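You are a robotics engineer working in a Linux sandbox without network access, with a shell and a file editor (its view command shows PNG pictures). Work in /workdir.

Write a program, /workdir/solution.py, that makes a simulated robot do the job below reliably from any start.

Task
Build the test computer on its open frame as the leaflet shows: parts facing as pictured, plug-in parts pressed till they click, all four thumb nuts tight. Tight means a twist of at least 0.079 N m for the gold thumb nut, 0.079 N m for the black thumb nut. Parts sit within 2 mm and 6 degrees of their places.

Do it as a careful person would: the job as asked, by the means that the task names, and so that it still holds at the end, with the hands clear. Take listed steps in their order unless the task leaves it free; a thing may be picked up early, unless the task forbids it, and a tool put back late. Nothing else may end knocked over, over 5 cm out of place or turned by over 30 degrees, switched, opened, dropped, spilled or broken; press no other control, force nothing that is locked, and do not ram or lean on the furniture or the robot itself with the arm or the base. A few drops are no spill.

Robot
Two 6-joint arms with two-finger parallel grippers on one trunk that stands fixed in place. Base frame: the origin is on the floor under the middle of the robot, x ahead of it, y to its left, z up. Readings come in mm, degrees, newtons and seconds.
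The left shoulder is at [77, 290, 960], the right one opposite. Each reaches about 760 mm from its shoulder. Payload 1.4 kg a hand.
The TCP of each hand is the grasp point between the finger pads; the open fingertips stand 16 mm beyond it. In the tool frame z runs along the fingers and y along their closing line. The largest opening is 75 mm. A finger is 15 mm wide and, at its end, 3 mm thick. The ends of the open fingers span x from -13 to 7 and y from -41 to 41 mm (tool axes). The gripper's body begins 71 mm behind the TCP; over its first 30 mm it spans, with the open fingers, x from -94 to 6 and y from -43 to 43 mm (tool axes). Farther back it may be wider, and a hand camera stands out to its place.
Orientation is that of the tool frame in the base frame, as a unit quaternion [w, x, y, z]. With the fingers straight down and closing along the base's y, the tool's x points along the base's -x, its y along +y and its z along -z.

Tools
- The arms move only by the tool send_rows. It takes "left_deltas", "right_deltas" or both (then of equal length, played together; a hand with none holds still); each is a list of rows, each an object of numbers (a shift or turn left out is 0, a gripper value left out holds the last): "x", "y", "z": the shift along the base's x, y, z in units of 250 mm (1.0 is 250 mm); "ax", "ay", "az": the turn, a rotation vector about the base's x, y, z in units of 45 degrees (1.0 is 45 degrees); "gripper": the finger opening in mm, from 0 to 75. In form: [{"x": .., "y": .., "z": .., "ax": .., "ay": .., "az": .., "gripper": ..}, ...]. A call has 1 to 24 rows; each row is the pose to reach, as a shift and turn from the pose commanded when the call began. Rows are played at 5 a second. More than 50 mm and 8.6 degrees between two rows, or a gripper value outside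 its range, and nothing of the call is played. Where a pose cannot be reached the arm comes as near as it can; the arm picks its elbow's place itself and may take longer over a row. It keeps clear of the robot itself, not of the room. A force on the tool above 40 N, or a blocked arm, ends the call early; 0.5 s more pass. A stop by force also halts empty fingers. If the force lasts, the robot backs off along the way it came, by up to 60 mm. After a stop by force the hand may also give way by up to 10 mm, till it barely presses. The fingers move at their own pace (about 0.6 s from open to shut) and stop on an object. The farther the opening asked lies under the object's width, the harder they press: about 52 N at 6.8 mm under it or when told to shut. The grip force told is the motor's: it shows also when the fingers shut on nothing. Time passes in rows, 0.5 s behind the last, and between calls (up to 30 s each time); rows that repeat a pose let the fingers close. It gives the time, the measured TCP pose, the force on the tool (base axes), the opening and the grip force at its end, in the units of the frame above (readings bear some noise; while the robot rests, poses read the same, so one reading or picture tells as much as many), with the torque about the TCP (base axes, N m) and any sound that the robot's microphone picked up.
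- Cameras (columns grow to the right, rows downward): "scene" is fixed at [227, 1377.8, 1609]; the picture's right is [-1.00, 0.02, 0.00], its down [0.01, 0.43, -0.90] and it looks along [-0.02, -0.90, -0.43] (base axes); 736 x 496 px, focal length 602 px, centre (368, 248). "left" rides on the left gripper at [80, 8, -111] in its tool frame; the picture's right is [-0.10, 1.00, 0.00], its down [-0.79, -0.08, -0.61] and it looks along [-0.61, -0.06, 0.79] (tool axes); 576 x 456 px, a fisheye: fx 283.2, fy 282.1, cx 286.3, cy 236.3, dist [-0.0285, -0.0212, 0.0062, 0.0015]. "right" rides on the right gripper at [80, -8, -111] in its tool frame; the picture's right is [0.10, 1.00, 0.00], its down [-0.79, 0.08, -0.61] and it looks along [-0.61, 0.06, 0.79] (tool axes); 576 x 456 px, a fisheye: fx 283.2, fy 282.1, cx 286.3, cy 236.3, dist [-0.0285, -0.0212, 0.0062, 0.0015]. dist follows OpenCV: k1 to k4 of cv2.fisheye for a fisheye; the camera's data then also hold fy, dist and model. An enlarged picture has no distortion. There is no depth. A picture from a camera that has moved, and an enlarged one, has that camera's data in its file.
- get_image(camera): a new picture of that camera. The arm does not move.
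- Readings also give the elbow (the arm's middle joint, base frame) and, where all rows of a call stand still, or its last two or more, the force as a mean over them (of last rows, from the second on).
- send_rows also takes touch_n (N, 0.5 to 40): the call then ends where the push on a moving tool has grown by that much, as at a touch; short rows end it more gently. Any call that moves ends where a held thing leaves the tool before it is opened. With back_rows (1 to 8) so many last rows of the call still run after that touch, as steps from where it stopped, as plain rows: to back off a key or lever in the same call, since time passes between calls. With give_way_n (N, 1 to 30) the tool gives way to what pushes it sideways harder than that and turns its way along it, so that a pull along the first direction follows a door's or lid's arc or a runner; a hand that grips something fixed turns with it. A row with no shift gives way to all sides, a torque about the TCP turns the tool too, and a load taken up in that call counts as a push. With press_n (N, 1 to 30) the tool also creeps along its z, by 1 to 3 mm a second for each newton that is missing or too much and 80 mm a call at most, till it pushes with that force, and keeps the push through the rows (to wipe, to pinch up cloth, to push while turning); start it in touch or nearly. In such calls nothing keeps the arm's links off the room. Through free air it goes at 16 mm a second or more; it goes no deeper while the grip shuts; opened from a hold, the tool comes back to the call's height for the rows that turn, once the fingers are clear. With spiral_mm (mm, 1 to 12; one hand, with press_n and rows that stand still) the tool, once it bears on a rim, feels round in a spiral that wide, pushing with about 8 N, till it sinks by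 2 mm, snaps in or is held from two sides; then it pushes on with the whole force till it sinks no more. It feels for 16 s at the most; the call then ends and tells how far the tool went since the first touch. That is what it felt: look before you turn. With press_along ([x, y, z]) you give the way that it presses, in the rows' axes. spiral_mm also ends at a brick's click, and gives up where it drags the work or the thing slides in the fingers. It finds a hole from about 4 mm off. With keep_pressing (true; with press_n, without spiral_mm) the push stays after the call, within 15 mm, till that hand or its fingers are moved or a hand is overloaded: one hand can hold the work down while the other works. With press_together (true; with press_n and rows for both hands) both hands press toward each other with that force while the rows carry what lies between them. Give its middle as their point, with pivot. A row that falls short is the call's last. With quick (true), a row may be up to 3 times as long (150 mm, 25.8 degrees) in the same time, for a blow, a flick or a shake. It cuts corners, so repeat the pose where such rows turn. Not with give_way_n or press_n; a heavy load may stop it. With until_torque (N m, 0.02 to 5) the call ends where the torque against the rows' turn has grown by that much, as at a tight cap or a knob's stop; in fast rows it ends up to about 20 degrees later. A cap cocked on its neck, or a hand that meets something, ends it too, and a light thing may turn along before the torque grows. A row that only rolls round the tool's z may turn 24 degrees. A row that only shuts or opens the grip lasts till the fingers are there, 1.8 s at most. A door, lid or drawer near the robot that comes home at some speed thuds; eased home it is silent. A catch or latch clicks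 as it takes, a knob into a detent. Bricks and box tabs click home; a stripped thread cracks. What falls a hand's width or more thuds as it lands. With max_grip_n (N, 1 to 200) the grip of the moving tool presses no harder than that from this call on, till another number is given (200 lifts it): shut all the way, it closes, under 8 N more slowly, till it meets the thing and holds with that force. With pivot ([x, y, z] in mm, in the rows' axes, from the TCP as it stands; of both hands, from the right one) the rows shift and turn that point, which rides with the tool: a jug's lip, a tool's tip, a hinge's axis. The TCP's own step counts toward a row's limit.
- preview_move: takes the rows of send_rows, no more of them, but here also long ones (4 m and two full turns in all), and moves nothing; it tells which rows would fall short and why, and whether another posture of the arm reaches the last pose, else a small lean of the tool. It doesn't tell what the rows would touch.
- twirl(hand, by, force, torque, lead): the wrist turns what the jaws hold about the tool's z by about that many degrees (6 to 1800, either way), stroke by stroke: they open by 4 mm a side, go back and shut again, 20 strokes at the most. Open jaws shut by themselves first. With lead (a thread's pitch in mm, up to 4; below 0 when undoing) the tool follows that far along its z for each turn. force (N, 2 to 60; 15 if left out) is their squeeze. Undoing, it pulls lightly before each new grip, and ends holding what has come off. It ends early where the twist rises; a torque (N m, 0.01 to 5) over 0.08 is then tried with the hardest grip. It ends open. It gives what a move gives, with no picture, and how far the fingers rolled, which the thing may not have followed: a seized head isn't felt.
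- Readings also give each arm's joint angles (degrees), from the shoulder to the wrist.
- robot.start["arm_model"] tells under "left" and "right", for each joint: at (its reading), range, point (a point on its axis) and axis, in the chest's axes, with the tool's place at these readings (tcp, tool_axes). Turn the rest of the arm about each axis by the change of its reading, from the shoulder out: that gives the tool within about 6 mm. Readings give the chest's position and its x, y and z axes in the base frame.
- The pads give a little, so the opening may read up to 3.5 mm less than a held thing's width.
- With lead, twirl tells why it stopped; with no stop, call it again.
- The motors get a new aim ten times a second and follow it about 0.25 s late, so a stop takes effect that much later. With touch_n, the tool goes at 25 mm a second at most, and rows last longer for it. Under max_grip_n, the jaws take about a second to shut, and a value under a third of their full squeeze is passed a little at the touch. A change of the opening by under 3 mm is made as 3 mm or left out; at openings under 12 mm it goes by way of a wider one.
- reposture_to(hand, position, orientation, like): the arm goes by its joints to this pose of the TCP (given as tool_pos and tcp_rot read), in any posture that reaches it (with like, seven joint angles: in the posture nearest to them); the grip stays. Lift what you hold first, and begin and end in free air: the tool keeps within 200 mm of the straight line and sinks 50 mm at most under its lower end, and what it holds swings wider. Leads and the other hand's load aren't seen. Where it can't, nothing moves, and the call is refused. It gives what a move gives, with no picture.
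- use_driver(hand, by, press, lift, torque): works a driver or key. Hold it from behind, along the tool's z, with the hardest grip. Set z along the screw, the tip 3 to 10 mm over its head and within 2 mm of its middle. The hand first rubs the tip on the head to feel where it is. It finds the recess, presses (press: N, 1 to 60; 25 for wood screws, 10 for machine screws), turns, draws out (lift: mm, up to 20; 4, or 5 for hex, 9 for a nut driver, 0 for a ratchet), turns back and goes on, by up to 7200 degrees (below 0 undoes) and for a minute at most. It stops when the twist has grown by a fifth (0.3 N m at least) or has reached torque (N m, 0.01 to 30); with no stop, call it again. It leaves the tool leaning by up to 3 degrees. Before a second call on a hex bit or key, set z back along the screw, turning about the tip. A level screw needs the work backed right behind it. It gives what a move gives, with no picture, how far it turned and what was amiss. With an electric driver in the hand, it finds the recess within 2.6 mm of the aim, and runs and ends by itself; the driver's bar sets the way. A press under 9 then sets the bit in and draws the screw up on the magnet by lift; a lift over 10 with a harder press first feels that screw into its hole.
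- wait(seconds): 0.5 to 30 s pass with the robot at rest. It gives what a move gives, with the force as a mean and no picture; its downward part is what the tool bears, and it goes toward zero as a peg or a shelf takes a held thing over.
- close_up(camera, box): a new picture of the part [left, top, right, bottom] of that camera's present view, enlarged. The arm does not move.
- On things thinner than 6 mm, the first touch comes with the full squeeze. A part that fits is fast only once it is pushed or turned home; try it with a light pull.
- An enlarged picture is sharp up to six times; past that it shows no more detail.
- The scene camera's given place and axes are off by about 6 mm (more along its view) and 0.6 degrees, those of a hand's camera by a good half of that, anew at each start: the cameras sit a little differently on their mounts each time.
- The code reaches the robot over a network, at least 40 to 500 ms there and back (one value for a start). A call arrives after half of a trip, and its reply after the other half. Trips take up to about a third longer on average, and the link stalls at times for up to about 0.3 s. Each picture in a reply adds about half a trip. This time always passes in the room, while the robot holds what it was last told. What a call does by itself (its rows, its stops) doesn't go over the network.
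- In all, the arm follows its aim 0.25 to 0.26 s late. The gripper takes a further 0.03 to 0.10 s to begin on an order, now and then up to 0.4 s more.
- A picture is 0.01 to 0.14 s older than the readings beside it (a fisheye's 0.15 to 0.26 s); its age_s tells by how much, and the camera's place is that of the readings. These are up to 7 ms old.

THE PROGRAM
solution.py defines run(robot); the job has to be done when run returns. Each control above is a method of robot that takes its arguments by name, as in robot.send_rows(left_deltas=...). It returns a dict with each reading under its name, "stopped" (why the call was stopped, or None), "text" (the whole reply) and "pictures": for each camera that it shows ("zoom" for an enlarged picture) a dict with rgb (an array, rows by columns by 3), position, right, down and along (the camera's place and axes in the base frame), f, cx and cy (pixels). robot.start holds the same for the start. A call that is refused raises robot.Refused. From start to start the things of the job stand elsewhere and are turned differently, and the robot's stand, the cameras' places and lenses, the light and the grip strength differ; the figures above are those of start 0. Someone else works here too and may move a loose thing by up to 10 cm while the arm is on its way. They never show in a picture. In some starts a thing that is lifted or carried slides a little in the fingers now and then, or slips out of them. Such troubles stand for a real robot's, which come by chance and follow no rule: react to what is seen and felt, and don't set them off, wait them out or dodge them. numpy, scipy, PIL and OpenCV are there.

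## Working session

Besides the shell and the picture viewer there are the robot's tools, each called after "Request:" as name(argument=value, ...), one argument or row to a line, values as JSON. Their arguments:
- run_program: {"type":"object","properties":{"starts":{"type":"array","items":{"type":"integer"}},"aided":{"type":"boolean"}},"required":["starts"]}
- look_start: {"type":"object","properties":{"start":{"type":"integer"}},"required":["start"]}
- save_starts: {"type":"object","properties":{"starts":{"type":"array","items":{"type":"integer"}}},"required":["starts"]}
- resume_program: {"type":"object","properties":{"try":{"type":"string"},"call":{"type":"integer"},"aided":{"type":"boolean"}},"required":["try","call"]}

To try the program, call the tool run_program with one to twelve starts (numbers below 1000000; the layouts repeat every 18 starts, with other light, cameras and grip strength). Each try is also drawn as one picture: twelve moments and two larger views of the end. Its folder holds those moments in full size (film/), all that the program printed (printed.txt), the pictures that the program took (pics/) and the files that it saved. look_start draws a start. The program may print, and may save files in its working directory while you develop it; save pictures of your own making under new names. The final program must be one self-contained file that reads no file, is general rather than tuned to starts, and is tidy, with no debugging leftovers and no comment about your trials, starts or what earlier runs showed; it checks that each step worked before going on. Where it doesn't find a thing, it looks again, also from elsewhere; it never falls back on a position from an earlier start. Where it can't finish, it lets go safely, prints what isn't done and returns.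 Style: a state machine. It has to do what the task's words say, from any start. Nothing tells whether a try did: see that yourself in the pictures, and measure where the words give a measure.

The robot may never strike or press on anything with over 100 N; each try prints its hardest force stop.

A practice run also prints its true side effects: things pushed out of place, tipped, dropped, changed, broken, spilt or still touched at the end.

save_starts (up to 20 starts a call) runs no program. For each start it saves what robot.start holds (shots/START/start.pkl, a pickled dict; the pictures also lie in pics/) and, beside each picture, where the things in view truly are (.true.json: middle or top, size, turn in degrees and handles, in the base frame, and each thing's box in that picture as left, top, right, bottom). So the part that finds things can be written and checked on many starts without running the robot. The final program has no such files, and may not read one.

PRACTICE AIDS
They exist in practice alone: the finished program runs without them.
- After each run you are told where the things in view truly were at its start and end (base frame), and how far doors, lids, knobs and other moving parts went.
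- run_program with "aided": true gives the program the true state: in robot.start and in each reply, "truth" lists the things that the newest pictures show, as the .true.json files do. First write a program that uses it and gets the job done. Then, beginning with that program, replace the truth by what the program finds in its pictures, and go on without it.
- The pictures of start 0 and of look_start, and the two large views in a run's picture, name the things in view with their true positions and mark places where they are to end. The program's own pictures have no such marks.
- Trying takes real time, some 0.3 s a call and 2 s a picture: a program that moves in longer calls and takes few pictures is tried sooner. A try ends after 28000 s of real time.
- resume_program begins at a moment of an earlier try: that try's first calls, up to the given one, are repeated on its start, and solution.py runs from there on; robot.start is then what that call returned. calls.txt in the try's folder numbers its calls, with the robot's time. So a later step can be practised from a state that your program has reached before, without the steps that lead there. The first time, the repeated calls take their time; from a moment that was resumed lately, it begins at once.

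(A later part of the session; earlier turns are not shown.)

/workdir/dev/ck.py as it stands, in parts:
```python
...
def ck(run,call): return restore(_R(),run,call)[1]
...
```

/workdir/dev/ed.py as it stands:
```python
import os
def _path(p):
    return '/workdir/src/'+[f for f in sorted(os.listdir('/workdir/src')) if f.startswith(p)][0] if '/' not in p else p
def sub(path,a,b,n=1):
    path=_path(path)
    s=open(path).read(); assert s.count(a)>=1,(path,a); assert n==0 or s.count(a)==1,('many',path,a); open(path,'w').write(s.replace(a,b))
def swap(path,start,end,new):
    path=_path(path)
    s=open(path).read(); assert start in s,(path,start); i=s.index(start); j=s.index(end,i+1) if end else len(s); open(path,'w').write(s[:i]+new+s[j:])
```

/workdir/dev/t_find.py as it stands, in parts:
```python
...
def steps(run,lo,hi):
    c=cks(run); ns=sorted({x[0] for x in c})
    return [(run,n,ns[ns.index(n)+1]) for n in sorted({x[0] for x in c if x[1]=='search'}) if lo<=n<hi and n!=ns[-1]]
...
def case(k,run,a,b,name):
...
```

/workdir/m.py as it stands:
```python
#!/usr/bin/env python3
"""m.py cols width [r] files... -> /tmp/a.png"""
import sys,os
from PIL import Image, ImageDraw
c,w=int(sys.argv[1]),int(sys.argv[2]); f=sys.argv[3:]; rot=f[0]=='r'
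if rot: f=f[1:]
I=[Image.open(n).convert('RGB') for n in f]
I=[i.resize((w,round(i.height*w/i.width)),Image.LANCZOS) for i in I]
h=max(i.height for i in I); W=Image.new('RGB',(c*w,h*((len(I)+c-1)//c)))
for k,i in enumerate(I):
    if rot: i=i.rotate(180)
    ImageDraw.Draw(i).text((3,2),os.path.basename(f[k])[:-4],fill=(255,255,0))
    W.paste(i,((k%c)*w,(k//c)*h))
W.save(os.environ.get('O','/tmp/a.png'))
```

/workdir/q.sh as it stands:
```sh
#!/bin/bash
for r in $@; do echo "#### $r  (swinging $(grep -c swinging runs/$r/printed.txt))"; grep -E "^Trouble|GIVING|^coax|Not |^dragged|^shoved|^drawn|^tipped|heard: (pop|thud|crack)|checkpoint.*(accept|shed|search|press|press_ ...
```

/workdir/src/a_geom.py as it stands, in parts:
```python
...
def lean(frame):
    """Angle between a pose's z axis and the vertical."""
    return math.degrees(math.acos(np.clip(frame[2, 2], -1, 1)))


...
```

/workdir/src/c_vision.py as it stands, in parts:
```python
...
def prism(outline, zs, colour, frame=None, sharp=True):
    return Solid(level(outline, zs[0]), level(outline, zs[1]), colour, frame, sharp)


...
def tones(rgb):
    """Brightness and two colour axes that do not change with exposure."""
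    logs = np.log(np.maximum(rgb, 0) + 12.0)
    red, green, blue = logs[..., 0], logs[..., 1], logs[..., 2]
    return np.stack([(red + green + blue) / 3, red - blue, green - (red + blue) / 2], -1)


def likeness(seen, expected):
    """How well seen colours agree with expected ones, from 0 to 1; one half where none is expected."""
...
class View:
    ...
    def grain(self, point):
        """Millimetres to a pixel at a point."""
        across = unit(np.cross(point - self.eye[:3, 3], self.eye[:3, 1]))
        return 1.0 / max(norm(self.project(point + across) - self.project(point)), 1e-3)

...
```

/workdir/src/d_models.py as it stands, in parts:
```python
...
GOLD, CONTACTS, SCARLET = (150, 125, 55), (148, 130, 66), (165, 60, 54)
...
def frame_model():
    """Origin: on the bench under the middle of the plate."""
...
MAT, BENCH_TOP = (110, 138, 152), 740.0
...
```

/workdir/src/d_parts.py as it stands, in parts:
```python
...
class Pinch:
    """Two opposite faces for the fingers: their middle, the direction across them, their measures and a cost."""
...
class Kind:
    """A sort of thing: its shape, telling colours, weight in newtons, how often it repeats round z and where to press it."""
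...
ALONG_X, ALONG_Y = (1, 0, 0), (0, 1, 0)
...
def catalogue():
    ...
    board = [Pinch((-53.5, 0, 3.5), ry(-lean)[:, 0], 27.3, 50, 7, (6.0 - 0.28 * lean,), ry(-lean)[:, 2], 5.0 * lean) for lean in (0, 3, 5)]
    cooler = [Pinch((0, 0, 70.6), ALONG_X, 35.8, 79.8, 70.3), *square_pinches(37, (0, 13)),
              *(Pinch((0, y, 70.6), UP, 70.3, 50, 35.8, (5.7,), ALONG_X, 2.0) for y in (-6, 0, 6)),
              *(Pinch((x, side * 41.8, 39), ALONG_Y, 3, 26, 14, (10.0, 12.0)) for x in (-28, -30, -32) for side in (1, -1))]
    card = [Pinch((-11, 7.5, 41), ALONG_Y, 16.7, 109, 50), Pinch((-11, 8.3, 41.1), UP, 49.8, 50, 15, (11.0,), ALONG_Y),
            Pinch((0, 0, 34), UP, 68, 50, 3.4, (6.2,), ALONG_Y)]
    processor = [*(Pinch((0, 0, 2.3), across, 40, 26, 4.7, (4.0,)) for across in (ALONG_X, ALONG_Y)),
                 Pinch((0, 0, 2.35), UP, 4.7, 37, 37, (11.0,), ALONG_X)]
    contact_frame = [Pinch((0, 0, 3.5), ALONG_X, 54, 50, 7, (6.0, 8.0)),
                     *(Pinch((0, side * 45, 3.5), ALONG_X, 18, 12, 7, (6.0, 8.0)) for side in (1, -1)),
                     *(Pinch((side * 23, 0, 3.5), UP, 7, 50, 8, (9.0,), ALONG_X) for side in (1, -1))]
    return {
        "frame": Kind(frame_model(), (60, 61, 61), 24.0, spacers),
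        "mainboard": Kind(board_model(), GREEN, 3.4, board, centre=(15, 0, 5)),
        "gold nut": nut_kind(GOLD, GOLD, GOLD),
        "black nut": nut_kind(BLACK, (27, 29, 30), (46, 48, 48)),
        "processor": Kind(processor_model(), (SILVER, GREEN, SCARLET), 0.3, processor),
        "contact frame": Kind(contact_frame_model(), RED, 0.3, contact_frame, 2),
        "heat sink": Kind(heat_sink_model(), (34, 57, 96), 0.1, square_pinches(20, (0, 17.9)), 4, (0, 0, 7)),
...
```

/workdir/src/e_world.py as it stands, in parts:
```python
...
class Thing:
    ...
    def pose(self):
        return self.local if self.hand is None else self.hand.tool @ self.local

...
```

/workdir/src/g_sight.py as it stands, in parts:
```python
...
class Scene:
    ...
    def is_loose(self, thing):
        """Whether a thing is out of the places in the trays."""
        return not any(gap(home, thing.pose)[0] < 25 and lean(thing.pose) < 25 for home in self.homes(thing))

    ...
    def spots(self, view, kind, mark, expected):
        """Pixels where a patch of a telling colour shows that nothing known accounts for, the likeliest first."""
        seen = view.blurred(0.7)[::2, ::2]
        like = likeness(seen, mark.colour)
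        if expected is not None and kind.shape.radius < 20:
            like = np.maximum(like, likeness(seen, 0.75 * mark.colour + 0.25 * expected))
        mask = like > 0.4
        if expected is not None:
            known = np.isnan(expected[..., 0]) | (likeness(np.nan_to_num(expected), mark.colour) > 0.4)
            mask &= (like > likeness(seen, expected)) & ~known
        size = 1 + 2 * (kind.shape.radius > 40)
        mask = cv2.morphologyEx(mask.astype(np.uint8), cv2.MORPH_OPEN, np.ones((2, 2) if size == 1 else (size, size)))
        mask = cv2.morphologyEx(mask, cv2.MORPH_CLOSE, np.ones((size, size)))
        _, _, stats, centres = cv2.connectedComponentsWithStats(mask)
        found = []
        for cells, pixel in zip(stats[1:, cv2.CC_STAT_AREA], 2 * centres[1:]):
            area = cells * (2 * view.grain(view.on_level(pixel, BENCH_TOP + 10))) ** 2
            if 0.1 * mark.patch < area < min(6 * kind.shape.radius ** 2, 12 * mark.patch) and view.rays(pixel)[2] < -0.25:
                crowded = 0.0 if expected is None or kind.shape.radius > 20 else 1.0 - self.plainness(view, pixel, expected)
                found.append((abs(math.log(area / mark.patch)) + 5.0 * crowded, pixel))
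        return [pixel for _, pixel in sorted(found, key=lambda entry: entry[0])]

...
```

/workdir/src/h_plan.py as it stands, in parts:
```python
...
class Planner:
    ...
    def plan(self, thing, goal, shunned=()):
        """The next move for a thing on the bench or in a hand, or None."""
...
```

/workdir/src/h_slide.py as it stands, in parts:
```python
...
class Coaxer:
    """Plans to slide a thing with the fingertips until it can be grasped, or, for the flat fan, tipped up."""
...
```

```bash
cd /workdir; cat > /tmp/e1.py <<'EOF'
exec(open('/workdir/dev/ed.py').read())
sub('d_parts',"""    contact_frame = [Pinch((0, 0, 3.5), ALONG_X, 54, 50, 7, (6.0, 8.0)),
""","""    contact_frame = [Pinch((0, 0, 3.5), ALONG_X, 54, 50, 7, (6.0, 8.0)),
                     *(Pinch((side * 18, 0, 3.5), ALONG_Y, 54, 18, 7, (6.0, 8.0), cost=2.0) for side in (1, -1)),
""")
sub('g_sight',"lean(thing.pose) < 25 for home","lean(thing.pose) < 15 for home")
EOF
python3 /tmp/e1.py; sed -n '/def contact_frame_model/,/^def heat/p' src/d_models.py; sed -n '/^def grasps_at/,/^def crowding/p' src/h_plan.py; cat dev/ck.py
```

```text
def contact_frame_model():
    solids = well(0, 0, (54, 54), (0, 7), 8, RED, BEVEL)
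    for side in (1, -1):
        solids += [box((-9, 9), span(side * 38.5, 25), (0, 7), RED),
                   rod(0, side * STUD_SPREAD, 4.7, (-0.03, 7.03), (50, 22, 20))]
    return Shape(solids)


PLATE_TOP, BOARD_ON_FRAME = 10.6, (0.0, 20.0, 22.2)
STUDS = [(x, BOARD_ON_FRAME[1] + y) for x in (-HOLE_SPREAD, HOLE_SPREAD) for y in (-HOLE_SPREAD, HOLE_SPREAD)]


def frame_model():
    """Origin: on the bench under the middle of the plate."""
    arc = np.radians(np.linspace(0, 90, 4))
    arc = 8 * np.c_[np.cos(arc), np.sin(arc)]
    outline = np.vstack([arc @ rz(90 * k)[:2, :2].T + np.multiply(corner, (92, 112))
                         for k, corner in enumerate(((1, 1), (-1, 1), (-1, -1), (1, -1)))])
    z = PLATE_TOP
    solids = [prism(outline, (4.6, z), (60, 61, 61)), box((-88, 88), (-108, 108), (0, 4.6), None, sharp=False),
              *well(35, -101, (76.8, 13.9), (z, z + 22), 3, (170, 94, 44), BEVEL),
              box(span(35, 75), span(-101, 12), (z, z + 1), (80, 46, 28)),
              *well(-62, -99, (22.7, 22.7), (z, z + 5.2), 3, WHITE, BEVEL)]
    for x, y in STUDS:
        solids += threaded_stud(x, y, (z, z + 10, z + 19.3), BRASS, 9.8, 30)
    return Shape(solids)


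def nut_model(knurl, top):
    return Shape([rod(0, 0, 13.55, (0, 13.55), knurl), rod(0, 0, (13.55, 10.1), (13.55, 14.85), top),
                  rod(0, 0, 4.5, (-0.02, 1), PITCH, sides=10)])


def heat_sink_model():
def grasps_at(pinch, kind):
    """Frame, width and cost of the ways to put the pads on two faces."""
    face, half = pinch.face, pinch.size / 2
    pad = np.array([(x, z) for z in np.arange(0.5, 27, 1.0) for x in np.arange(6.1, -5.9 - 0.87 * z, -1.0)])
    anchors = [np.zeros(2)] + [sign * half * axis * 0.7 for axis in np.eye(2)[half > 26] for sign in (1, -1)]
    for anchor, angle in itertools.product(anchors, np.radians(np.arange(0, 360, 15))):
        way = np.array([math.sin(angle), -math.cos(angle)])
        behind = (half + np.sign(way) * anchor) / (np.abs(way) + 1e-9)
        entry = int(behind[1] <= behind[0])
        for bite, flip in itertools.product(pinch.bites, (1, -1)):
            axes = np.c_[np.cross(flip * pinch.across, way @ face), flip * pinch.across, way @ face]
            tip = anchor + way * ((bite - 6.3 * abs(way[1 - entry])) / abs(way[entry]) - behind[entry])
            touching = tip + np.outer(pad[:, 0], face @ axes[:, 0]) - np.outer(pad[:, 1], way)
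            touching = touching[(np.abs(touching) <= half).all(1)]
            if bite < pinch.size[entry] + 3 and len(touching) >= 30:
                arm = norm(face @ (kind.centre - pinch.middle) - touching.mean(0))
                cost = (36 + 0.12 * arm * min(kind.weight, 4.0) + 0.5 * arm) / math.sqrt(min(len(touching), 300)) - 2.0
                yield pose(pinch.middle + (tip - TIP * way) @ face, axes), pinch.width, cost + pinch.cost


def own_rooms(shape, frames, widths):
    """For each grasp, the widest of the finger gaps with which the hand slips over a shape; -1 for none."""
    rooms = np.full(len(frames), -1)
    for grade, finger_gap in enumerate(Relief.GAPS):
        good = np.flatnonzero(rooms == grade - 1)
        for back in (0, 12, 26, 45):
            points = GLOVE.at(frames[good] @ backed(back), np.minimum(widths[good] + 2 * finger_gap, 75))
            owner, spot = np.nonzero(((points > shape.low - 8) & (points < shape.high + 8)).all(-1))
            touch = [shape.distance(points[owner[part], spot[part]]) < 0.4 + 2.0 * GLOVE.extras[spot[part]]
                     for part in np.array_split(np.arange(len(owner)), len(owner) // 5000 + 1)]
            good = np.delete(good, owner[np.concatenate(touch)])
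        rooms[good] = grade
    return rooms


@functools.lru_cache(maxsize=None)
def grasps_of(kind):
    """The grasps that the hand can slip over the thing along its fingers."""
    grasps = Grasps(*zip(*(grasp for pinch in kind.pinches for grasp in grasps_at(pinch, kind))))
    grasps.rooms = own_rooms(kind.shape, grasps.frames, grasps.widths)
    return grasps.some(grasps.rooms >= 0)


def one_grasp(kind, frame, width):
    return Grasps([frame], [width], [0.0], np.maximum(own_rooms(kind.shape, frame[None], np.array([width])), 0))


def crowding(grasps):
# offline checkpoint loading: exec(open('dev/ck.py').read()); job=ck('037',171)
import glob,sys,pickle
exec(''.join(open(f).read() for f in sorted(glob.glob('/workdir/src/*.py'))))
exec(open('/workdir/dev/trace.py').read()); exec(open('/workdir/dev/harness.py').read()); TR['dir']='/tmp'
class _R: start={}; Refused=type('Refused',(Exception,),{})
def ck(run,call): return restore(_R(),run,call)[1]
exec(open('/workdir/dev/tools.py').read())
import json
def loadpic(run,name):
    d=json.load(open('/workdir/runs/%s/pics/%s.json'%(run,name))); d['rgb']=np.array(Image.open('/workdir/runs/%s/pics/%s.png'%(run,name)).convert('RGB')); return d
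def pics(run): return sorted((os.path.basename(f)[:-5] for f in glob.glob('/workdir/runs/%s/pics/*.json'%run) if 'true' not in f),key=lambda n:int(n.split('_')[0]))
```

```bash
cd /workdir; export OMP_NUM_THREADS=1; cat > /tmp/t1b.py <<'EOF'
exec(open('/workdir/dev/ck.py').read())
np.set_printoptions(precision=2,suppress=True,linewidth=150)
job=ck('066_start117',501)
S=job.scene; P=job.planner; t=job.thing
print(len(t.kind.pinches), job.goal.name, job.state)
print(t.name,t.pose.round(2),lean(t.pose), BENCH_TOP)
m=P.plan(t,job.goal,[])
print(m and (m.action,m.arm.side,m.cost,m.opening,m.width,m.grasp, (t.pose@m.grasp)))
print(S.is_loose(t))
m=Coaxer(P).plan(t)
print(m and (m.action,m.arm.side,m.cost,m.opening,m.shift))
EOF
time python3 /tmp/t1b.py; cat dev/harness.py
```

```text
7 contact frame recover
contact frame [[  0.93  -0.05   0.37 474.35]
 [  0.06   1.    -0.   261.74]
 [ -0.37   0.02   0.93 755.06]
 [  0.     0.     0.     1.  ]] 21.524734430674552 740.0
('pick', 'left', np.float64(11.060148703344492), np.float64(67.4), np.float64(54.0), array([[ -0.97,   0.  ,   0.26, -21.91],
       [  0.  ,   1.  ,   0.  ,   0.  ],
       [ -0.26,   0.  ,  -0.97,  18.09],
       [  0.  ,   0.  ,   0.  ,   1.  ]]), array([[ -0.99,  -0.05,  -0.11, 460.63],
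       [ -0.05,   1.  ,   0.02, 260.5 ],
       [  0.11,   0.02,  -0.99, 779.91],
       [  0.  ,   0.  ,   0.  ,   1.  ]]))
True
None
import io, sys, types
class Proxy:
    def __init__(s,robot,n=0): s.t=0; s.text=robot.start.get('text',''); s._r=robot; s.n=n; s.start=robot.start; s.Refused=robot.Refused
    def __getattr__(s,name):
        if name.startswith('_'): raise AttributeError(name)
        f=getattr(s._r,name)
        def g(**k):
            s.n+=1; r=f(**k); s.t=r.get('t',s.t); s.text=r.get('text','')
            h=[l for l in r.get('text','').splitlines() if l.startswith('heard')]
            if h or r.get('stopped') or 'out of reach' in r.get('text',''): print('   #%d %s %s %s'%(s.n,name,h,r.get('stopped')),[l for l in r['text'].splitlines() if 'reach' in l or 'body' in l])
            return r
        return g
G=globals()
class Pk(pickle.Pickler):
    def persistent_id(s,o):
        if isinstance(o,Proxy): return 'robot'
        if isinstance(o,type) and G.get(o.__name__) is o and o.__module__==G['__name__']: return 'class:'+o.__name__
        if 'Kind' in G and isinstance(o,Kind) and getattr(o,'key',None): return 'kind:'+o.key
        if isinstance(o,np.ndarray) and o.size>200000: return 'none'
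        if isinstance(o,Relief): return 'none'
class Up(pickle.Unpickler):
    def persistent_load(s,p):
        if p=='robot': return s.robot
        if p=='none': return None
        if p.startswith('kind:'): return s.kinds[p[5:]]
        return G[p[6:]]
def save(robot,obj,tag=''):
    for n,k in obj.scene.kinds.items(): k.key=n
    with open('ck%04d.pkl'%robot.n,'wb') as f: Pk(f).dump((obj,TR['n']))
    open('ck%04d.txt'%robot.n,'w').write(robot.text)
    print('== checkpoint',robot.n,tag)
def restore(robot,run,call):
    robot=Proxy(robot,call)
    u=Up(open(glob.glob('/workdir/runs/%s*/ck%04d.pkl'%(run,call))[0],'rb')); u.robot=robot; u.kinds=catalogue()
    obj,TR['n']=u.load()
    obj.scene.__dict__.pop('bare',None); obj.scene.bench.shape=joined([(obj.scene.mat,pose()),*trays()])
    for t in obj.scene.things:
        if getattr(t,'last',None) is not None and t.last.ndim==1: t.last=pose(t.last)
    for o,d in [(obj,dict(failed=None,start_afresh=False,hand=None,lookouts=20,examinations=0,coaxings=0,set_aside=[]))]+[(t,dict(last=None,certain=True)) for t in obj.scene.things]+EXTRA(obj):
        for k,v in d.items(): o.__dict__.setdefault(k,v)
    if not hasattr(obj.scene,'ear'):
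        obj.scene.ear=Ear(); obj.scene.fitted={}; obj.pressed_again=[]
        for a in obj.arms: a.ear=obj.scene.ear
    for t in obj.scene.things:
        if t is not obj.scene.computer: t.shape=t.kind.shape
    return robot,obj
import glob
def where(scene):
    for t in scene.things: print('  %-14s'%t.name,None if t.local is None else ((t.middle-scene.bench.pose[:3,3]).round(1).tolist(),round(heading(t.pose)),round(lean(t.pose))),t.seen)
def rel(K,thing,local):
    d=inverse(K.scene.computer.pose@local)@thing.pose; return 'rel %s %s'%(d[:3,3].round(2),turn_of(d).round(1))
def snap(K,A,points,margin=20):
    v=K.scene.zoom(A,points,margin); TR['n']+=1; cv2.imwrite('m%03d.jpg'%TR['n'],np.clip(v.rgb,0,255).astype(np.uint8)[::-1,::-1,::-1]); print('snap',TR['n'])

def drive(robot,job,until=None,stop_on_trouble=True,skip=(),patience=99,cap=4200):
    """runs the state machine with checkpoints"""
    t0=time.time()
    while job.state is not None:
        st=job.state
        if st=='choose' and job.troubles>=patience and job.steps:
            s=job.steps.pop(0); print('!!!! GIVING UP',s.name); job.troubles,job.searches,job.coaxings,job.shunned,job.start_afresh=0,0,0,[],True
            if s.name=='cooler': job.steps.pop(0)
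            if s.name=='mainboard': return
        while job.state=='choose' and job.steps and job.steps[0].name in skip: job.steps.pop(0)
        if st not in('choose',): save(robot,job,'%s %s t=%.0f real=%.0f'%(st,job.thing and job.thing.name,robot.t,time.time()-t0))
        if until and until(job): return
        if time.time()-t0>cap: print('!!!! TIME CAP'); return
        if st=='recover' and stop_on_trouble: return
        job.advance()
    print('END calls',robot.n,'t',robot.t,'real %.0f cpu %.0f'%(time.time()-t0,time.process_time()))
def fresh(job,keep=False):
    """new step definitions for a restored job"""
    new=seats(job.scene.computer); n=len(job.steps); 
    new=new[len(new)-n:]
    if n and job.goal is job.steps[0]:
        new[0].local=job.goal.local; new[0].__dict__.update({k:v for k,v in job.goal.__dict__.items() if k in('fast','snug')}); job.goal=new[0]
    job.steps=new

def EXTRA(job): return [(a,dict(watching=False,clicked=False)) for a in job.arms]+[(s,dict(hardest=0.,turned=0.,slant=0.)) for s in job.steps]
def which(robot,options):
    """the (run, call) among some that this resumed start is"""
    best=None
    for run,call in options:
        lines=open(glob.glob('/workdir/runs/%s*/calls.txt'%run)[0]).read().splitlines()
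        t=[float(l.split()[1]) for l in lines if l.split()[0]==str(call)]
        f=glob.glob('/workdir/runs/%s*/ck%04d.txt'%(run,call))
        if 't' in robot.start and t: d=abs(robot.start['t']-t[0])
        elif f:
            import difflib; d=1-difflib.SequenceMatcher(None,open(f[0]).read(),robot.start.get('text','')).ratio()
        else: d=50
        if best is None or d<best[0]: best=d,run,call
    print('resuming',best); return best[1:]
real	0m1.484s
user	0m1.206s
sys	0m0.215s
```

```bash
cd /workdir; cat dev/replay.py; cat dev/t_find.py; ./q.sh 066_start108 | cut -c1-170 | uniq | head -60; ls runs/066_start108/pics | grep png | sed -n 1,400p | awk -F_ '$1>=100 && $1<=200' | tr '\n' ' '
```

```text
# offline pictures of a run: job,arm=at_pictures(run,ck_before,ck_after) ; arm.picture() gives recorded or resampled views
exec(open('/workdir/dev/ck.py').read())
def call_pics(run):
    calls=[int(l.split()[0]) for l in open('/workdir/runs/%s/calls.txt'%run) if 'get_image' in l or 'close_up' in l]
    return dict(zip(calls,[n for n in pics(run) if not n.startswith('000')]))
def cks(run): return [(int(l.split()[2]),*l.split(' t=')[0].split(None,4)[3:]) for l in open('/workdir/runs/%s/printed.txt'%run) if l.startswith('== checkpoint')]
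class Fake:
    def __init__(s,side,P): s.side=side; s.P=P
    def get_image(s,camera): return dict(pictures={camera:s.P[0]})
    def close_up(s,camera,box):
        w=View(s.P[0]); w.eye=pose(); l,t,r,b=box
        rays=w.rays(np.array([(l,t),(r,t),(l,b),(r,b),((l+r)/2,t),((l+r)/2,b),(l,(t+b)/2),(r,(t+b)/2)])); fl=rays[:,:2]/np.maximum(rays[:,2:],.2)
        lo,hi=fl.min(0),fl.max(0); f=576/(hi-lo).max(); c=288-f*(lo+hi)/2
        d={k:s.P[0][k] for k in('position','right','down','along')}; d.update(f=f,cx=c[0],cy=c[1],rgb=np.zeros((576,576,3),np.uint8))
        v=View(d); v.eye=pose(); R=v.rays(np.stack(np.meshgrid(np.arange(576),np.arange(576)),-1))
        for p in sorted(s.P,key=lambda p:p['f']):
            u=View(p); u.eye=pose(); px=u.project(R*500); ok=u.shows(px,0.)|(p is s.P[0]); d['rgb'][ok]=sample(p['rgb'],px)[ok]
        return dict(pictures=dict(zoom=d))
def at_pictures(run,a,b):
    names=[n for c,n in call_pics(run).items() if a<c<=b]; side=[n.split('_')[1] for n in names if 'zoom' not in n][0]
    names=names[[k for k,n in enumerate(names) if 'zoom' not in n][0]:]
    job,old=ck(run,b),ck(run,a); arm=job.arms[side=='right']
    for t,o in zip(job.scene.things,old.scene.things):
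        if o.local is None: t.local,t.hand,t.last=None,None,o.last
    arm.robot=Fake(side,[loadpic(run,n) for n in names]); return job,arm
exec(open('/workdir/dev/replay.py').read())
import time,io,contextlib
def steps(run,lo,hi):
    c=cks(run); ns=sorted({x[0] for x in c})
    return [(run,n,ns[ns.index(n)+1]) for n in sorted({x[0] for x in c if x[1]=='search'}) if lo<=n<hi and n!=ns[-1]]
GR=[('050_start25',587,597,'power module'),('050_start28',234,237,'mainboard'),('050_start28',273,277,'gold nut'),('050_start28',409,465,'processor'),('050_start28',478,484,'processor'),
('050_start28',553,563,'contact frame'),('050_start28',575,590,'contact frame'),('050_start28',639,677,'heat sink'),('050_start28',692,728,'heat sink'),('050_start28',856,861,'black nut'),
('050_start28',889,893,'power module'),('050_start28',979,1001,'memory'),('050_start28',1077,1083,'cooler'),('050_start28',1164,1168,'fan'),('050_start28',1246,1253,'button'),('050_start28',1306,1319,'drive'),
('050_start28',1493,1504,'card'),('049_start23',328,345,'processor'),('049_start23',816,824,'power module'),('045_start22',579,589,'fan'),('050_start25',604,625,'power module'),('050_start25',784,794,'power module')]
CASES=[(*s,g[3]) for g in GR for s in steps(*g[:3])]
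LOG=[]; _tr=trace
def trace(what,*a):
    if what=='guess': LOG.append('g%.2f'%a[1])
    elif what=='   cand': LOG.append('[%s e%.2f a%.2f >%.2f]'%(' '.join('%.2f/%d'%x for x in sorted(a[0])[::-1][:5]),*a[1:]))
    elif what=='identify':
        TR['quiet']=True; _tr(what,*a); LOG.append('#%d %s'%(TR['n'],'OK' if a[2] else 'no'))
def case(k,run,a,b,name):
    job,arm=at_pictures(run,a,b); S=job.scene; TR['n']=k*10
    for t in S.things:
        if t.local is None and t.name==name:
            view=S.picture(arm); t0=time.time(); ex=S.ground(view); LOG.clear()
            for mark,px in S.clues(view,t,ex):
                LOG.append('|')
                if S.identify(arm,view,t,mark,px): break
            print(k,run[:3],a,name,' '.join(LOG),'->',None if t.local is None else (t.middle.round().tolist(),round(lean(t.pose))),'%.1fs'%(time.time()-t0),flush=True)
if __name__=='__main__':
    ks=range(int(sys.argv[2]),len(CASES),2) if sys.argv[1]=='all' else map(int,sys.argv[1:])
    for k in ks:
        try: case(k,*CASES[k])
        except Exception as e: print(k,CASES[k],'ERR',repr(e)[:100])
#### 066_start108  (swinging 3)
  Trouble in 'put_down': the left arm was stopped: stopped in row 15 (left hand): the held thing left the tool
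(16 searches) 
  drawn [-62.79 -16.82   0.  ] [-64.93 -17.6    3.01] (67.19116099673639, 1.1329442132038325) [ 9.3  2.2 -7.2] 8.1
  Trouble in 'check': the mainboard does not sit right
  !!!! GIVING UP mainboard

106_zoom.png 107_zoom.png 110_zoom.png 116_zoom.png 127_zoom.png 128_zoom.png 131_zoom.png 144_left.png 145_zoom.png 148_left.png 149_zoom.png 150_zoom.png 153_left.png 156_right.png 160_left.png 164_right.png 167_left.png 171_right.png 174_left.png 178_right.png 179_right.png 182_left.png 186_right.png 187_zoom.png 190_left.png 191_zoom.png 194_left.png 195_zoom.png 196_zoom.png 197_zoom.png 199_left.png 
```

```bash
cd /workdir; sed -n '/^def likeness/,/^class View/p' src/c_vision.py; sed -n '/^class Evidence/,/^class Match/p' src/c_vision.py; sed -n '/^def button_model/,/^def drive/p' src/d_models.py; grep -n "^BLACK\|BLACK =\|BLACK," src/d_models.py | head -3
```

```text
def likeness(seen, expected):
    """How well seen colours agree with expected ones, from 0 to 1; one half where none is expected."""
    want = tones(np.nan_to_num(expected, nan=100.0))
    miss = tones(seen) - want
    darkness = np.maximum(5.5 * np.exp(-miss[..., 0] - want[..., 0]) - 0.12, 0.0)
    slack = 0.13 + 0.3 * np.hypot(want[..., 1], want[..., 2]) + darkness
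    dimming = np.where(miss[..., 0] < 0, 0.62, 0.48)
    value = np.exp(-0.5 * ((miss[..., 0] / dimming) ** 2 + (miss[..., 1] ** 2 + miss[..., 2] ** 2) / slack ** 2))
    return np.where(np.isnan(expected[..., 0]), 0.5, value)


class View:
class Evidence:
    """Tells how much better the part of a picture round a point is explained with a shape in it than without."""

    def __init__(self, view, shape, others, point):
        self.view, self.shape, self.point = view, shape, point
        self.step = max(shape.radius / view.grain(point) / 25, 1.0)
        self.low = view.project(point) - 55 * self.step
        grid = self.low + self.step * np.moveaxis(np.indices((111, 111)), 0, -1)
        depth, colour, normal, _ = cast(others, view.eye[:3, 3], view.rays(grid.reshape(-1, 2)))
        expected, self.seen = shaded(colour, normal).reshape(111, 111, 3), sample(view.blurred(0.5 * self.step), grid)
        slack = min(round(1.5 / self.step / view.grain(point)), 3) or 1
        shifts = itertools.product((-slack, 0, slack), repeat=2)
        self.usual = np.max([likeness(self.seen, np.roll(expected, shift, (0, 1))) for shift in shifts], axis=0)
        self.depth = np.where(view.shows(grid), depth.reshape(111, 111), 0.0)

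    def rate(self, frames):
        """For some poses: the gain summed over what shows, and how much shows. Areas are shares of the shape's usual one."""
        ways, points, colours, normals, areas = aspects(self.shape)
        origin, axes = self.view.eye[:3, 3], frames[:, :3, :3]
        sight = origin - placed(frames, self.shape.middle[None])[:, 0]
        own = unit(np.einsum("kij,ki->kj", axes, sight))
        k = (own @ ways.T).argmax(1)
        points = placed(frames, points[k])
        cells = tuple(np.moveaxis(np.clip(np.rint((self.view.project(points) - self.low) / self.step), 0, 110).astype(int), -1, 0))
        reach = np.linalg.norm(points - origin, axis=-1)
        areas = areas[k] * np.maximum(np.einsum("kij,kj->ki", normals[k], own), 0) * (reach < self.depth[cells] + 4.0)
        areas *= (norm(self.point - origin) / reach) ** 2
        value = likeness(self.seen[cells], shaded(colours[k], normals[k] @ axes.swapaxes(1, 2)))
        return (np.log((value + 0.15) / (self.usual[cells] + 0.15)) * areas).sum(1), areas.sum(1)


def peaks(scores, offsets):
    """Keeps only the local maxima of each profile, at their exact offsets."""
    left, centre, right = scores[:, :-2], scores[:, 1:-1], scores[:, 2:]
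    top = (centre > left) & (centre >= right)
    exact = 0.5 * (left - right) / np.minimum(left - 2 * centre + right, -1e-9)
    return centre * top, offsets[1:-1] + np.clip(exact, -0.5, 0.5) * (offsets[1] - offsets[0])


class Match:
def button_model():
    foot, body = (-7.2, 7.2), (-8, 8)
    return Shape([Solid(oblong(foot, foot, 0), oblong(body, body, 0.8), BLACK), box(body, body, (0.8, 17.1), BLACK),
                  rod(0, 0, 12.5, (17.1, 21.1), (46, 108, 60))])


def memory_model():
    section = [(-3.4, 7), (3.4, 7), (3.4, 31.7), (2.3, 32.8), (-2.3, 32.8), (-3.4, 31.7)]
    return Shape([Solid(*(level(section, y)[:, [0, 2, 1]] for y in (-66.3, 66.3)), (94, 72, 140)),
                  box((-0.8, 0.8), (-66.5, 66.5), (0, 7), CONTACTS), box((-3.6, 3.6), (34.2, 64.5), (27.8, 32.9), SNOW),
                  box((-3.5, 0), (10.1, 51.4), (12.2, 26.6), SNOW)])


def power_model():
    cans = [rod(-17.9 - 8.2 * k, 1.6, 7.3, (4.6, 22.4), SILVER, pose(axes=ry(90)), sides=10) for k in range(3)]
    choke = [(-21, 11.2), (1, 11.2), (2.4, 12.6), (2.4, 35), (1, 36.4), (-21, 36.4), (-22.4, 35), (-22.4, 12.6)]
    return Shape([box((-25, 25), (-4, 4), (0, 11), WHITE), box((-24, 24), (-4.05, -2.3), (11, 38), (175, 148, 50)),
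                  Solid(*(level(choke, y)[:, [0, 2, 1]] for y in (-2.3, 4.2)), GREY), *cans])


def drive_model():
31:GREEN, SILVER, WHITE, BLACK = (50, 88, 62), (166, 170, 168), (172, 172, 158), (34, 35, 35)
52:              *well(-13, 53, (26.5, 26.5), (0, 4.8), 3, BLACK, BEVEL), box(span(-13, 25), span(53, 25), (0, 1), GREY),
58:        solids += well(slot, 0, (8.3, 139.7), (0, 6.9), 3, BLACK, BEVEL)
```

```bash
cd /workdir; R=runs/066_start108/pics; ./m.py 3 576 r $R/144_left.png $R/145_zoom.png $R/148_left.png $R/153_left.png $R/167_left.png $R/174_left.png; grep -n "checkpoint\|guess\|identify\|cand" runs/066_start108/printed.txt | awk '/checkpoint 10[0-9]|checkpoint 11/{p=1} p' | head -70 | cut -c1-160
```

```text
97:== checkpoint 100 arrange gold nut t=158 real=291
99:== checkpoint 100 pick button t=158 real=291
104:== checkpoint 110 arrange button t=178 real=310
106:== checkpoint 110 deliver button t=178 real=311
107:== checkpoint 110 put_down button t=178 real=311
110:== checkpoint 112 recover button t=183 real=316
111:== checkpoint 116 search button t=189 real=321
112:guess button -0.44 [519.44 312.69 772.81]
113:guess button 0.0 [299.82 174.22 549.  ]
114:guess button -0.58 [390.74 438.73 765.19]
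115:guess button -0.83 [414.34 382.97 759.4 ]
116:guess button -0.45 [606.54 335.25 775.89]
117:guess button -0.25 [404.79 192.91 762.24]
118:== checkpoint 120 search button t=196 real=332
119:guess button 0.73 [306.33 217.09 749.3 ]
120:guess button 0.73 [308.43 223.79 750.34]
121:   cand [(0.38, 153), (0.33, 141), (0.45, 111), (0.35, 130), (0.22, 180), (0.26, 180), (0.18, 180), (0.17, 90), (0.19, 90), (0.14, 0), (0.33, 0)] 0.32 0.95 
123:guess button -0.13 [491.   357.08 780.1 ]
124:guess button 0.0 [607.91 401.2  800.08]
125:guess button 0.0 [414.71 -52.29 785.45]
126:guess button 0.0 [707.8  -65.38 811.63]
127:guess button -0.33 [410.28 146.76 761.51]
128:guess button -0.05 [416.71 274.26 760.37]
129:== checkpoint 124 search button t=203 real=345
130:guess button -0.02 [481.68 362.57 780.67]
131:guess button -0.2 [475.38 361.23 774.46]
132:guess button -0.67 [ 382.07 -109.16  765.47]
133:guess button -0.11 [665.43 -73.57 762.89]
134:guess button 0.0 [673.56 -16.75 752.96]
135:== checkpoint 126 search button t=212 real=351
136:guess button -0.42 [406.06 169.43 763.73]
137:guess button -0.33 [450.07  27.62 756.88]
138:guess button -0.61 [342.84 -51.28 759.5 ]
139:guess button -0.33 [467.04  31.74 755.31]
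140:guess button -0.37 [421.73  27.11 756.63]
141:== checkpoint 129 search button t=219 real=358
142:guess button -0.45 [582.26 324.74 770.92]
143:guess button -0.0 [671.08 -68.13 770.79]
144:guess button -0.18 [591.22 396.51 775.85]
145:guess button -0.26 [593.55 375.95 775.75]
146:guess button -0.23 [593.28 377.62 776.79]
147:== checkpoint 132 search button t=227 real=366
148:guess button -0.09 [494.12  36.39 759.59]
149:guess button -0.09 [587.47 312.19 755.11]
150:guess button 0.0 [644.64 435.78 750.58]
151:guess button 0.0 [699.67 -79.33 818.94]
152:guess button 0.0 [ 558.71 -138.61  753.94]
153:== checkpoint 135 search button t=236 real=374
154:guess button -0.78 [512.02 318.21 770.77]
155:guess button -0.5 [499.5  324.57 775.22]
156:guess button -0.28 [470.82 384.21 776.18]
157:guess button 0.0 [392.34 464.15 772.48]
158:guess button -0.3 [470.27 365.94 776.21]
159:== checkpoint 138 search button t=244 real=383
160:guess button -0.26 [ 399.47 -240.65  779.38]
161:guess button -0.58 [ 380.3  -159.27  757.99]
162:guess button -0.16 [ 381.08 -249.29  780.32]
163:guess button 0.0 [ 518.76 -158.29  854.93]
164:guess button -0.7 [ 371.43 -127.25  764.43]
165:== checkpoint 141 search button t=253 real=391
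166:guess button 0.0 [ 667.73 -102.42  830.43]
167:guess button 0.0 [401.73 -94.67 778.42]
168:guess button 0.0 [ 785.91 -107.86  752.32]
169:guess button 0.0 [415.28  -4.29 754.73]
170:guess button 0.02 [ 450.23 -242.27  762.93]
171:== checkpoint 144 search button t=262 real=400
173:guess button -0.35 [446.64  79.96 762.9 ]
174:guess button -0.88 [490.48 -29.21 756.11]
175:guess button -0.12 [419.38 372.8  755.95]
176:guess button -0.09 [563.76 311.36 763.12]
```

View /tmp/a.png

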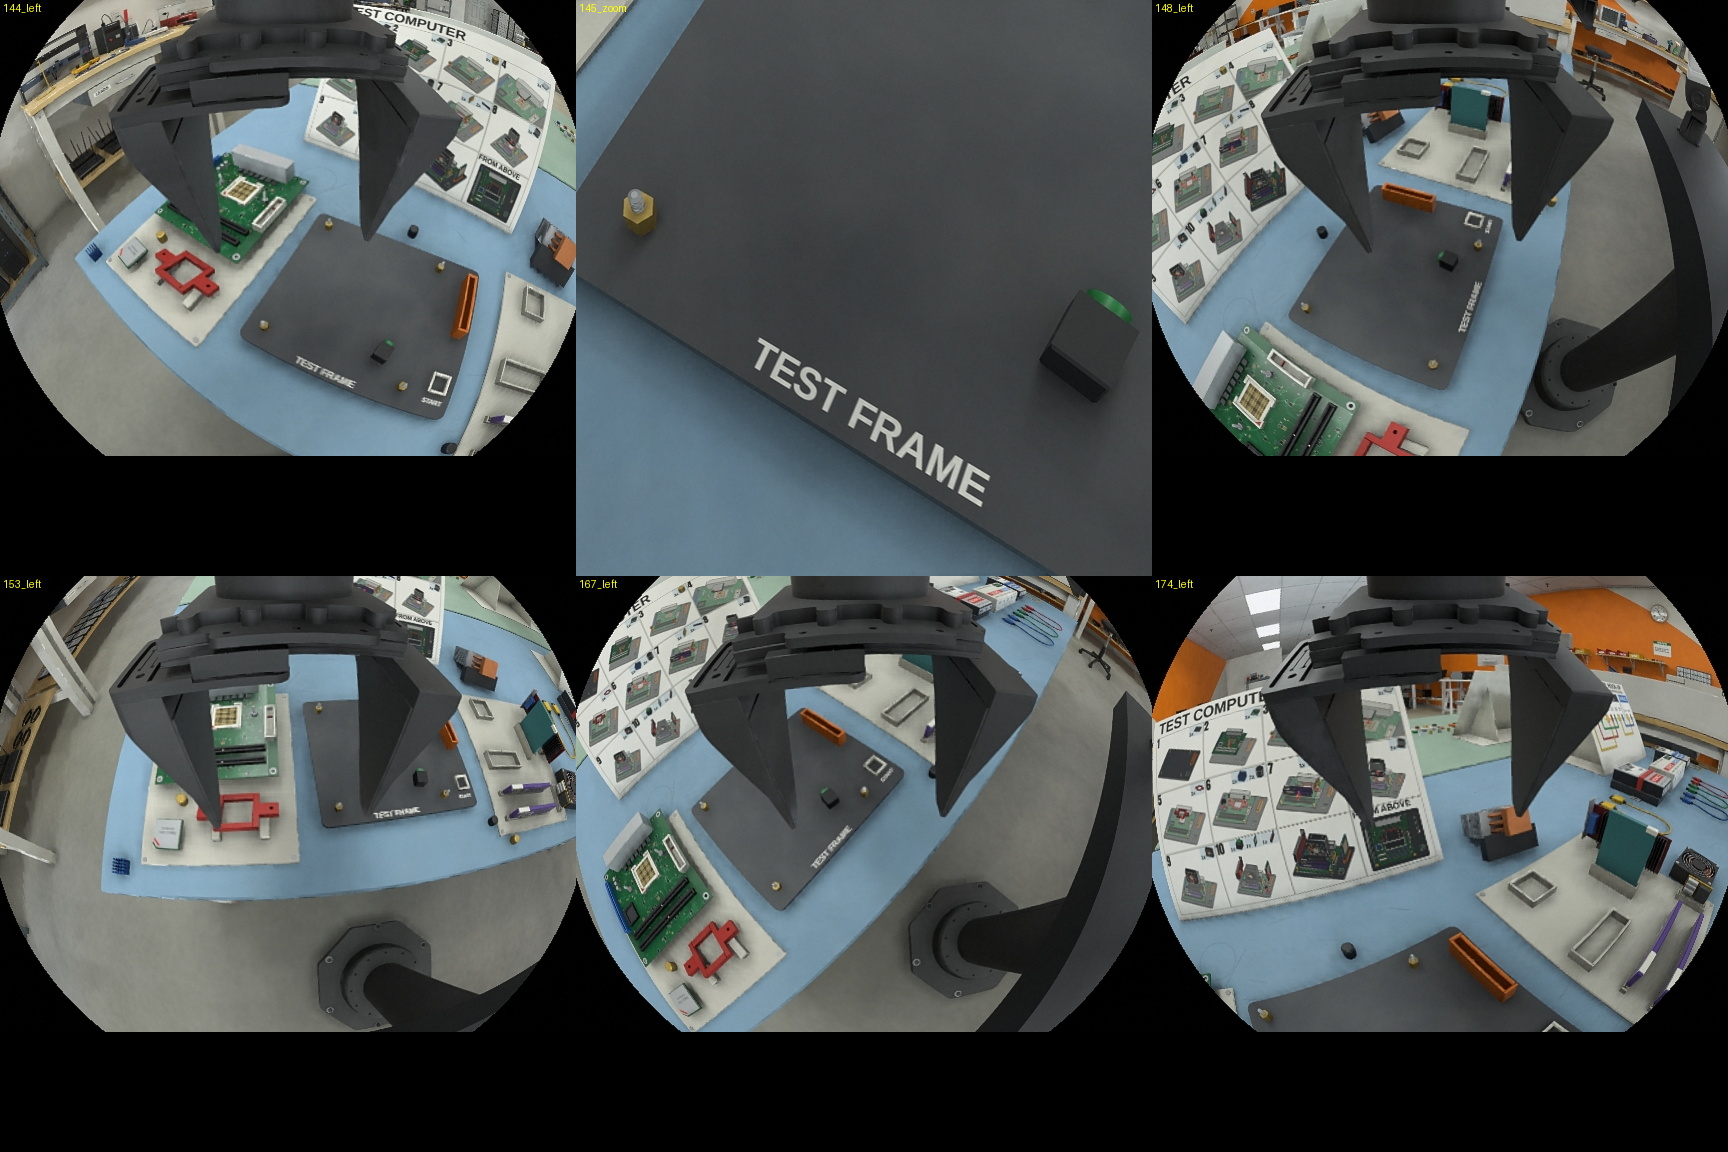

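```bash
cd /workdir; sed -n '/^def tones/,/^def likeness/p;/^def shaded/,/^$/p' src/*.py; sed -n 25,36p src/d_models.py; grep -n "60, 61, 61" src/*.py
```

```text
def tones(rgb):
    """Brightness and two colour axes that do not change with exposure."""
    logs = np.log(np.maximum(rgb, 0) + 12.0)
    red, green, blue = logs[..., 0], logs[..., 1], logs[..., 2]
    return np.stack([(red + green + blue) / 3, red - blue, green - (red + blue) / 2], -1)


def likeness(seen, expected):
def shaded(colour, normal):
    return colour * np.maximum(0.62 + 0.38 * normal[..., 2:], 0.45)

        solids += [Solid(rings[0], rings[1], FINGER), Solid(rings[1], rings[2], FINGER),
                   box((-94, 7), sorted((side * (opening / 2 + 3), side * (opening / 2 + 25))), (-66, -52), None,
                       sharp=False)]
    return Shape(solids)


GREEN, SILVER, WHITE, BLACK = (50, 88, 62), (166, 170, 168), (172, 172, 158), (34, 35, 35)
BLUE, RED, GREY, PITCH = (52, 92, 150), (142, 54, 49), (58, 60, 60), (18, 18, 18)
BRASS, COPPER, SNOW, TRAY = (140, 118, 58), (176, 111, 68), (212, 215, 205), (139, 140, 128)
GOLD, CONTACTS, SCARLET = (150, 125, 55), (148, 130, 66), (165, 60, 54)
BEVEL = (1.2, 1.2)
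CPU_AT, STUD_SPREAD, HOLE_SPREAD = (16.0, -12.0), 42.0, 78.0
src/d_models.py:98:    solids = [prism(outline, (4.6, z), (60, 61, 61)), box((-88, 88), (-108, 108), (0, 4.6), None, sharp=False),
src/d_parts.py:98:        "frame": Kind(frame_model(), (60, 61, 61), 24.0, spacers),
```

```bash
cd /workdir; cat > /tmp/e2.py <<'EOF'
exec(open('/workdir/dev/ed.py').read())
sub('d_models',"GOLD, CONTACTS, SCARLET = (150, 125, 55), (148, 130, 66), (165, 60, 54)","GOLD, CONTACTS, SCARLET, PLATE = (150, 125, 55), (148, 130, 66), (165, 60, 54), (60, 61, 61)")
sub('d_models',"prism(outline, (4.6, z), (60, 61, 61))","prism(outline, (4.6, z), PLATE)")
sub('d_parts',"Kind(frame_model(), (60, 61, 61), 24.0","Kind(frame_model(), PLATE, 24.0")
sub('c_vision',"""class View:""",'''def stains(seen, expected, size):
    """How surely, pixel by pixel, something still darker lies on the frame's dark plate. size: its width in pixels."""
    plate = cv2.erode((np.abs(expected - PLATE).max(-1) < 1).astype(float), np.ones((3, 3)))
    if not plate.any():
        return plate
    light = tones(seen)[..., 0]
    light = np.minimum(light, np.median(light[plate > 0]) + 0.3)
    around = cv2.GaussianBlur(light * plate, (0, 0), size) / (cv2.GaussianBlur(plate, (0, 0), size) + 1e-6)
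    return plate * np.clip((around - light - 0.06) / 0.16, 0, 1)


class View:''')
sub('c_vision',"""for shift in shifts], axis=0)
""","""for shift in shifts], axis=0)
        self.usual *= 1.0 - 0.85 * stains(self.seen, expected, 1.4 * shape.radius / view.grain(point) / self.step)
""")
sub('g_sight',"""            mask &= (like > likeness(seen, expected)) & ~known
""","""            mask &= (like > likeness(seen, expected)) & ~known | (stains(seen, expected, 9.0) > 0.5)
""")
EOF
python3 /tmp/e2.py; cat > /tmp/t3.py <<'EOF'
exec(open('/workdir/dev/t_find.py').read().split("if __name__")[0])
for k,s in enumerate(steps('066_start108',116,150)):
    try: case(k,*s,'button')
    except Exception as e: print(k,s,'ERR',repr(e)[:200])
EOF
export OMP_NUM_THREADS=1; time python3 /tmp/t3.py
```

```text
0 066 116 button | g0.95 g1.02 [0.76/90 0.65/94 0.60/180 0.56/180 0.52/163 e0.98 a0.95 >0.53] #1 OK -> ([453.0, 133.0, 759.0], 90) 3.3s
1 066 120 button | g1.54 g1.46 [0.72/90 0.72/90 0.72/90 0.70/90 0.60/180 e1.14 a1.13 >0.51] #11 OK -> ([454.0, 131.0, 759.0], 90) 2.7s
2 066 124 button | g1.16 g1.22 [0.56/174 0.51/87 0.49/180 0.46/90 0.46/90 e0.95 a1.13 >0.53] #21 no | g-0.02 | g-0.20 | g-0.67 | g-0.11 -> None 3.9s
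3 066 126 button | g1.58 g1.72 [0.59/90 0.59/90 0.54/92 0.50/165 0.48/87 e1.20 a0.97 >0.51] #31 OK -> ([448.0, 130.0, 759.0], 90) 2.9s
4 066 129 button | g-0.45 | g0.10 | g-0.00 | g-0.18 | g-0.26 -> None 1.7s
5 066 132 button | g-0.16 | g-0.09 | g0.00 | g0.00 | g0.00 -> None 1.6s
6 066 135 button | g0.98 g1.02 [0.56/82 0.54/88 0.52/90 0.50/90 0.48/180 e0.83 a1.03 >0.54] #61 OK -> ([453.0, 132.0, 758.0], 82) 2.9s
7 066 138 button | g-0.26 | g-0.58 | g-0.16 | g0.00 | g-0.70 -> None 1.6s
8 066 141 button | g0.00 | g0.00 | g0.00 | g0.00 | g0.56 g0.15 -> None 1.8s
9 066 144 button | g1.60 g1.66 [0.50/90 0.46/90 0.45/90 0.45/90 0.45/84 e1.34 a1.10 >0.51] #91 no | g-0.34 | g-0.17 | g-0.92 | g-0.18 -> None 4.4s
10 066 148 button | g-0.82 | g-0.70 | g-0.01 | g-0.72 | g-0.16 -> None 1.7s
real	0m32.836s
user	0m31.172s
sys	0m2.138s
```

```bash
cd /workdir; sed -n '/def settle/,/^$/p' src/i_skills.py; sed -n '/def exact/,/^$/p' src/e_world.py; sed -n '/def join/,/^$/p' src/i_skills.py; grep -n "approach(" src/*.py | cut -c1-140; python3 /tmp/t2.py
```

```text
    def settle(self, arm, target, back):
        """Comes to a pose again and again until the hand is close to it."""
        for attempt in range(4):
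            arm.approach(target(), back)
            if norm((arm.tool - target())[:2, 3]) < 1.2 + 0.3 * attempt:
                return

    def exact(self, tool, trend=np.zeros(6)):
        """Joint readings at which the hand truly has a pose."""
        true = q = self.chain.joints(inverse(self.stand()) @ tool)
        for _ in range(3):
            q = true - self.errors(Posture(q, trend))
        return q

    def join(self, thing, seat):
        """Makes a fitted part one with the computer."""
        self.scene.fitted[seat] = thing
        self.scene.things.remove(thing)
        thing.local = None
        self.reshape()

src/f_arm.py:174:    def approach(self, tool, back):
src/i_skills.py:247:            arm.approach(thing.pose @ grasp, back)
src/i_skills.py:289:        arm.approach(raised(move.place, 4.0) @ inverse(thing.local), 10.0 * UP)
src/i_skills.py:393:        arm.approach(wall @ shifted(tools[0], (outermost + 76.0, 0, 0)), 25.0 * UP)
src/i_skills.py:475:            arm.approach(raised(self.place(seat), seat.rim + 2.8) @ inverse(thing.local), 10.0 * UP)
src/i_skills.py:651:            arm.approach(target(), back)
src/i_skills.py:753:        arm.approach(raised(tool, 9.0), 9.0 * UP)
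drag [762.73 214.76 740.01] [-52.73  60.25   0.  ]
[[  0.23   0.57   0.79 761.21]
 [  0.86   0.26  -0.43 208.32]
 [ -0.45   0.78  -0.44 765.94]
 [  0.     0.     0.     1.  ]] 116.00000000000009
30 [  8.22  83.48  36.23   1.2   70.09 -76.21]
14 [  8.23  86.2   34.34   0.36  70.1  -76.21]
4 [  8.24  88.1   32.73   0.06  70.1  -76.2 ]
-1 [  8.24  89.13  31.76  -0.    70.11 -76.2 ]
after look [768.05 216.11 739.73] [613.94 266.48 740.  ] [613.94 266.48 740.  ]
30 [  7.75  88.12  26.78   7.14  69.39 -77.15] [  7.75  86.29  32.     2.25  69.41 -77.16]
14 [  7.76  91.64  23.23   7.17  69.4  -77.15] [  7.76  88.55  32.    -0.98  69.43 -77.15]
4 [  7.77  94.83  18.92   8.24  69.41 -77.14] [  7.77  88.3   32.     1.71  69.41 -77.14]
-1 [  7.77  97.9   13.74  10.32  69.41 -77.14] [  7.77  88.8   32.     1.17  69.41 -77.14]
now [  7.52  93.79  23.79   8.36  69.52 -77.57] [755.48 216.41 744.78] [767.52 209.5  736.82]
[-0.73  0.5   0.34  0.02 -0.05  0.02  0.11  0.35  0.02 -0.11 -0.02  0.04 -0.06 -0.03 -0.04  0.03  0.32 -0.    0.   -0.15 -0.09 -0.05  1.54  6.07
 -0.   -0.    0.    0.   -0.    0.    0.08 -0.04 -0.08 -0.42 -0.1   0.01 -0.04 -0.08 -0.1  -0.02  0.03 -0.03]
[-25.31  22.47   4.69   0.24  -1.14   0.53   0.27   1.63  -0.97  -4.86   0.95   6.91  -0.31  -0.15  -0.37   0.13   0.32  -0.02   0.    -0.02   0.42
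   1.6    2.81   7.82  -0.13  -0.01  -0.01   0.01  -0.04  -0.01   0.06  -0.09  -0.04   0.04  -0.15   0.07   0.44  -4.    -0.69   0.24   0.18  -0.06]
```

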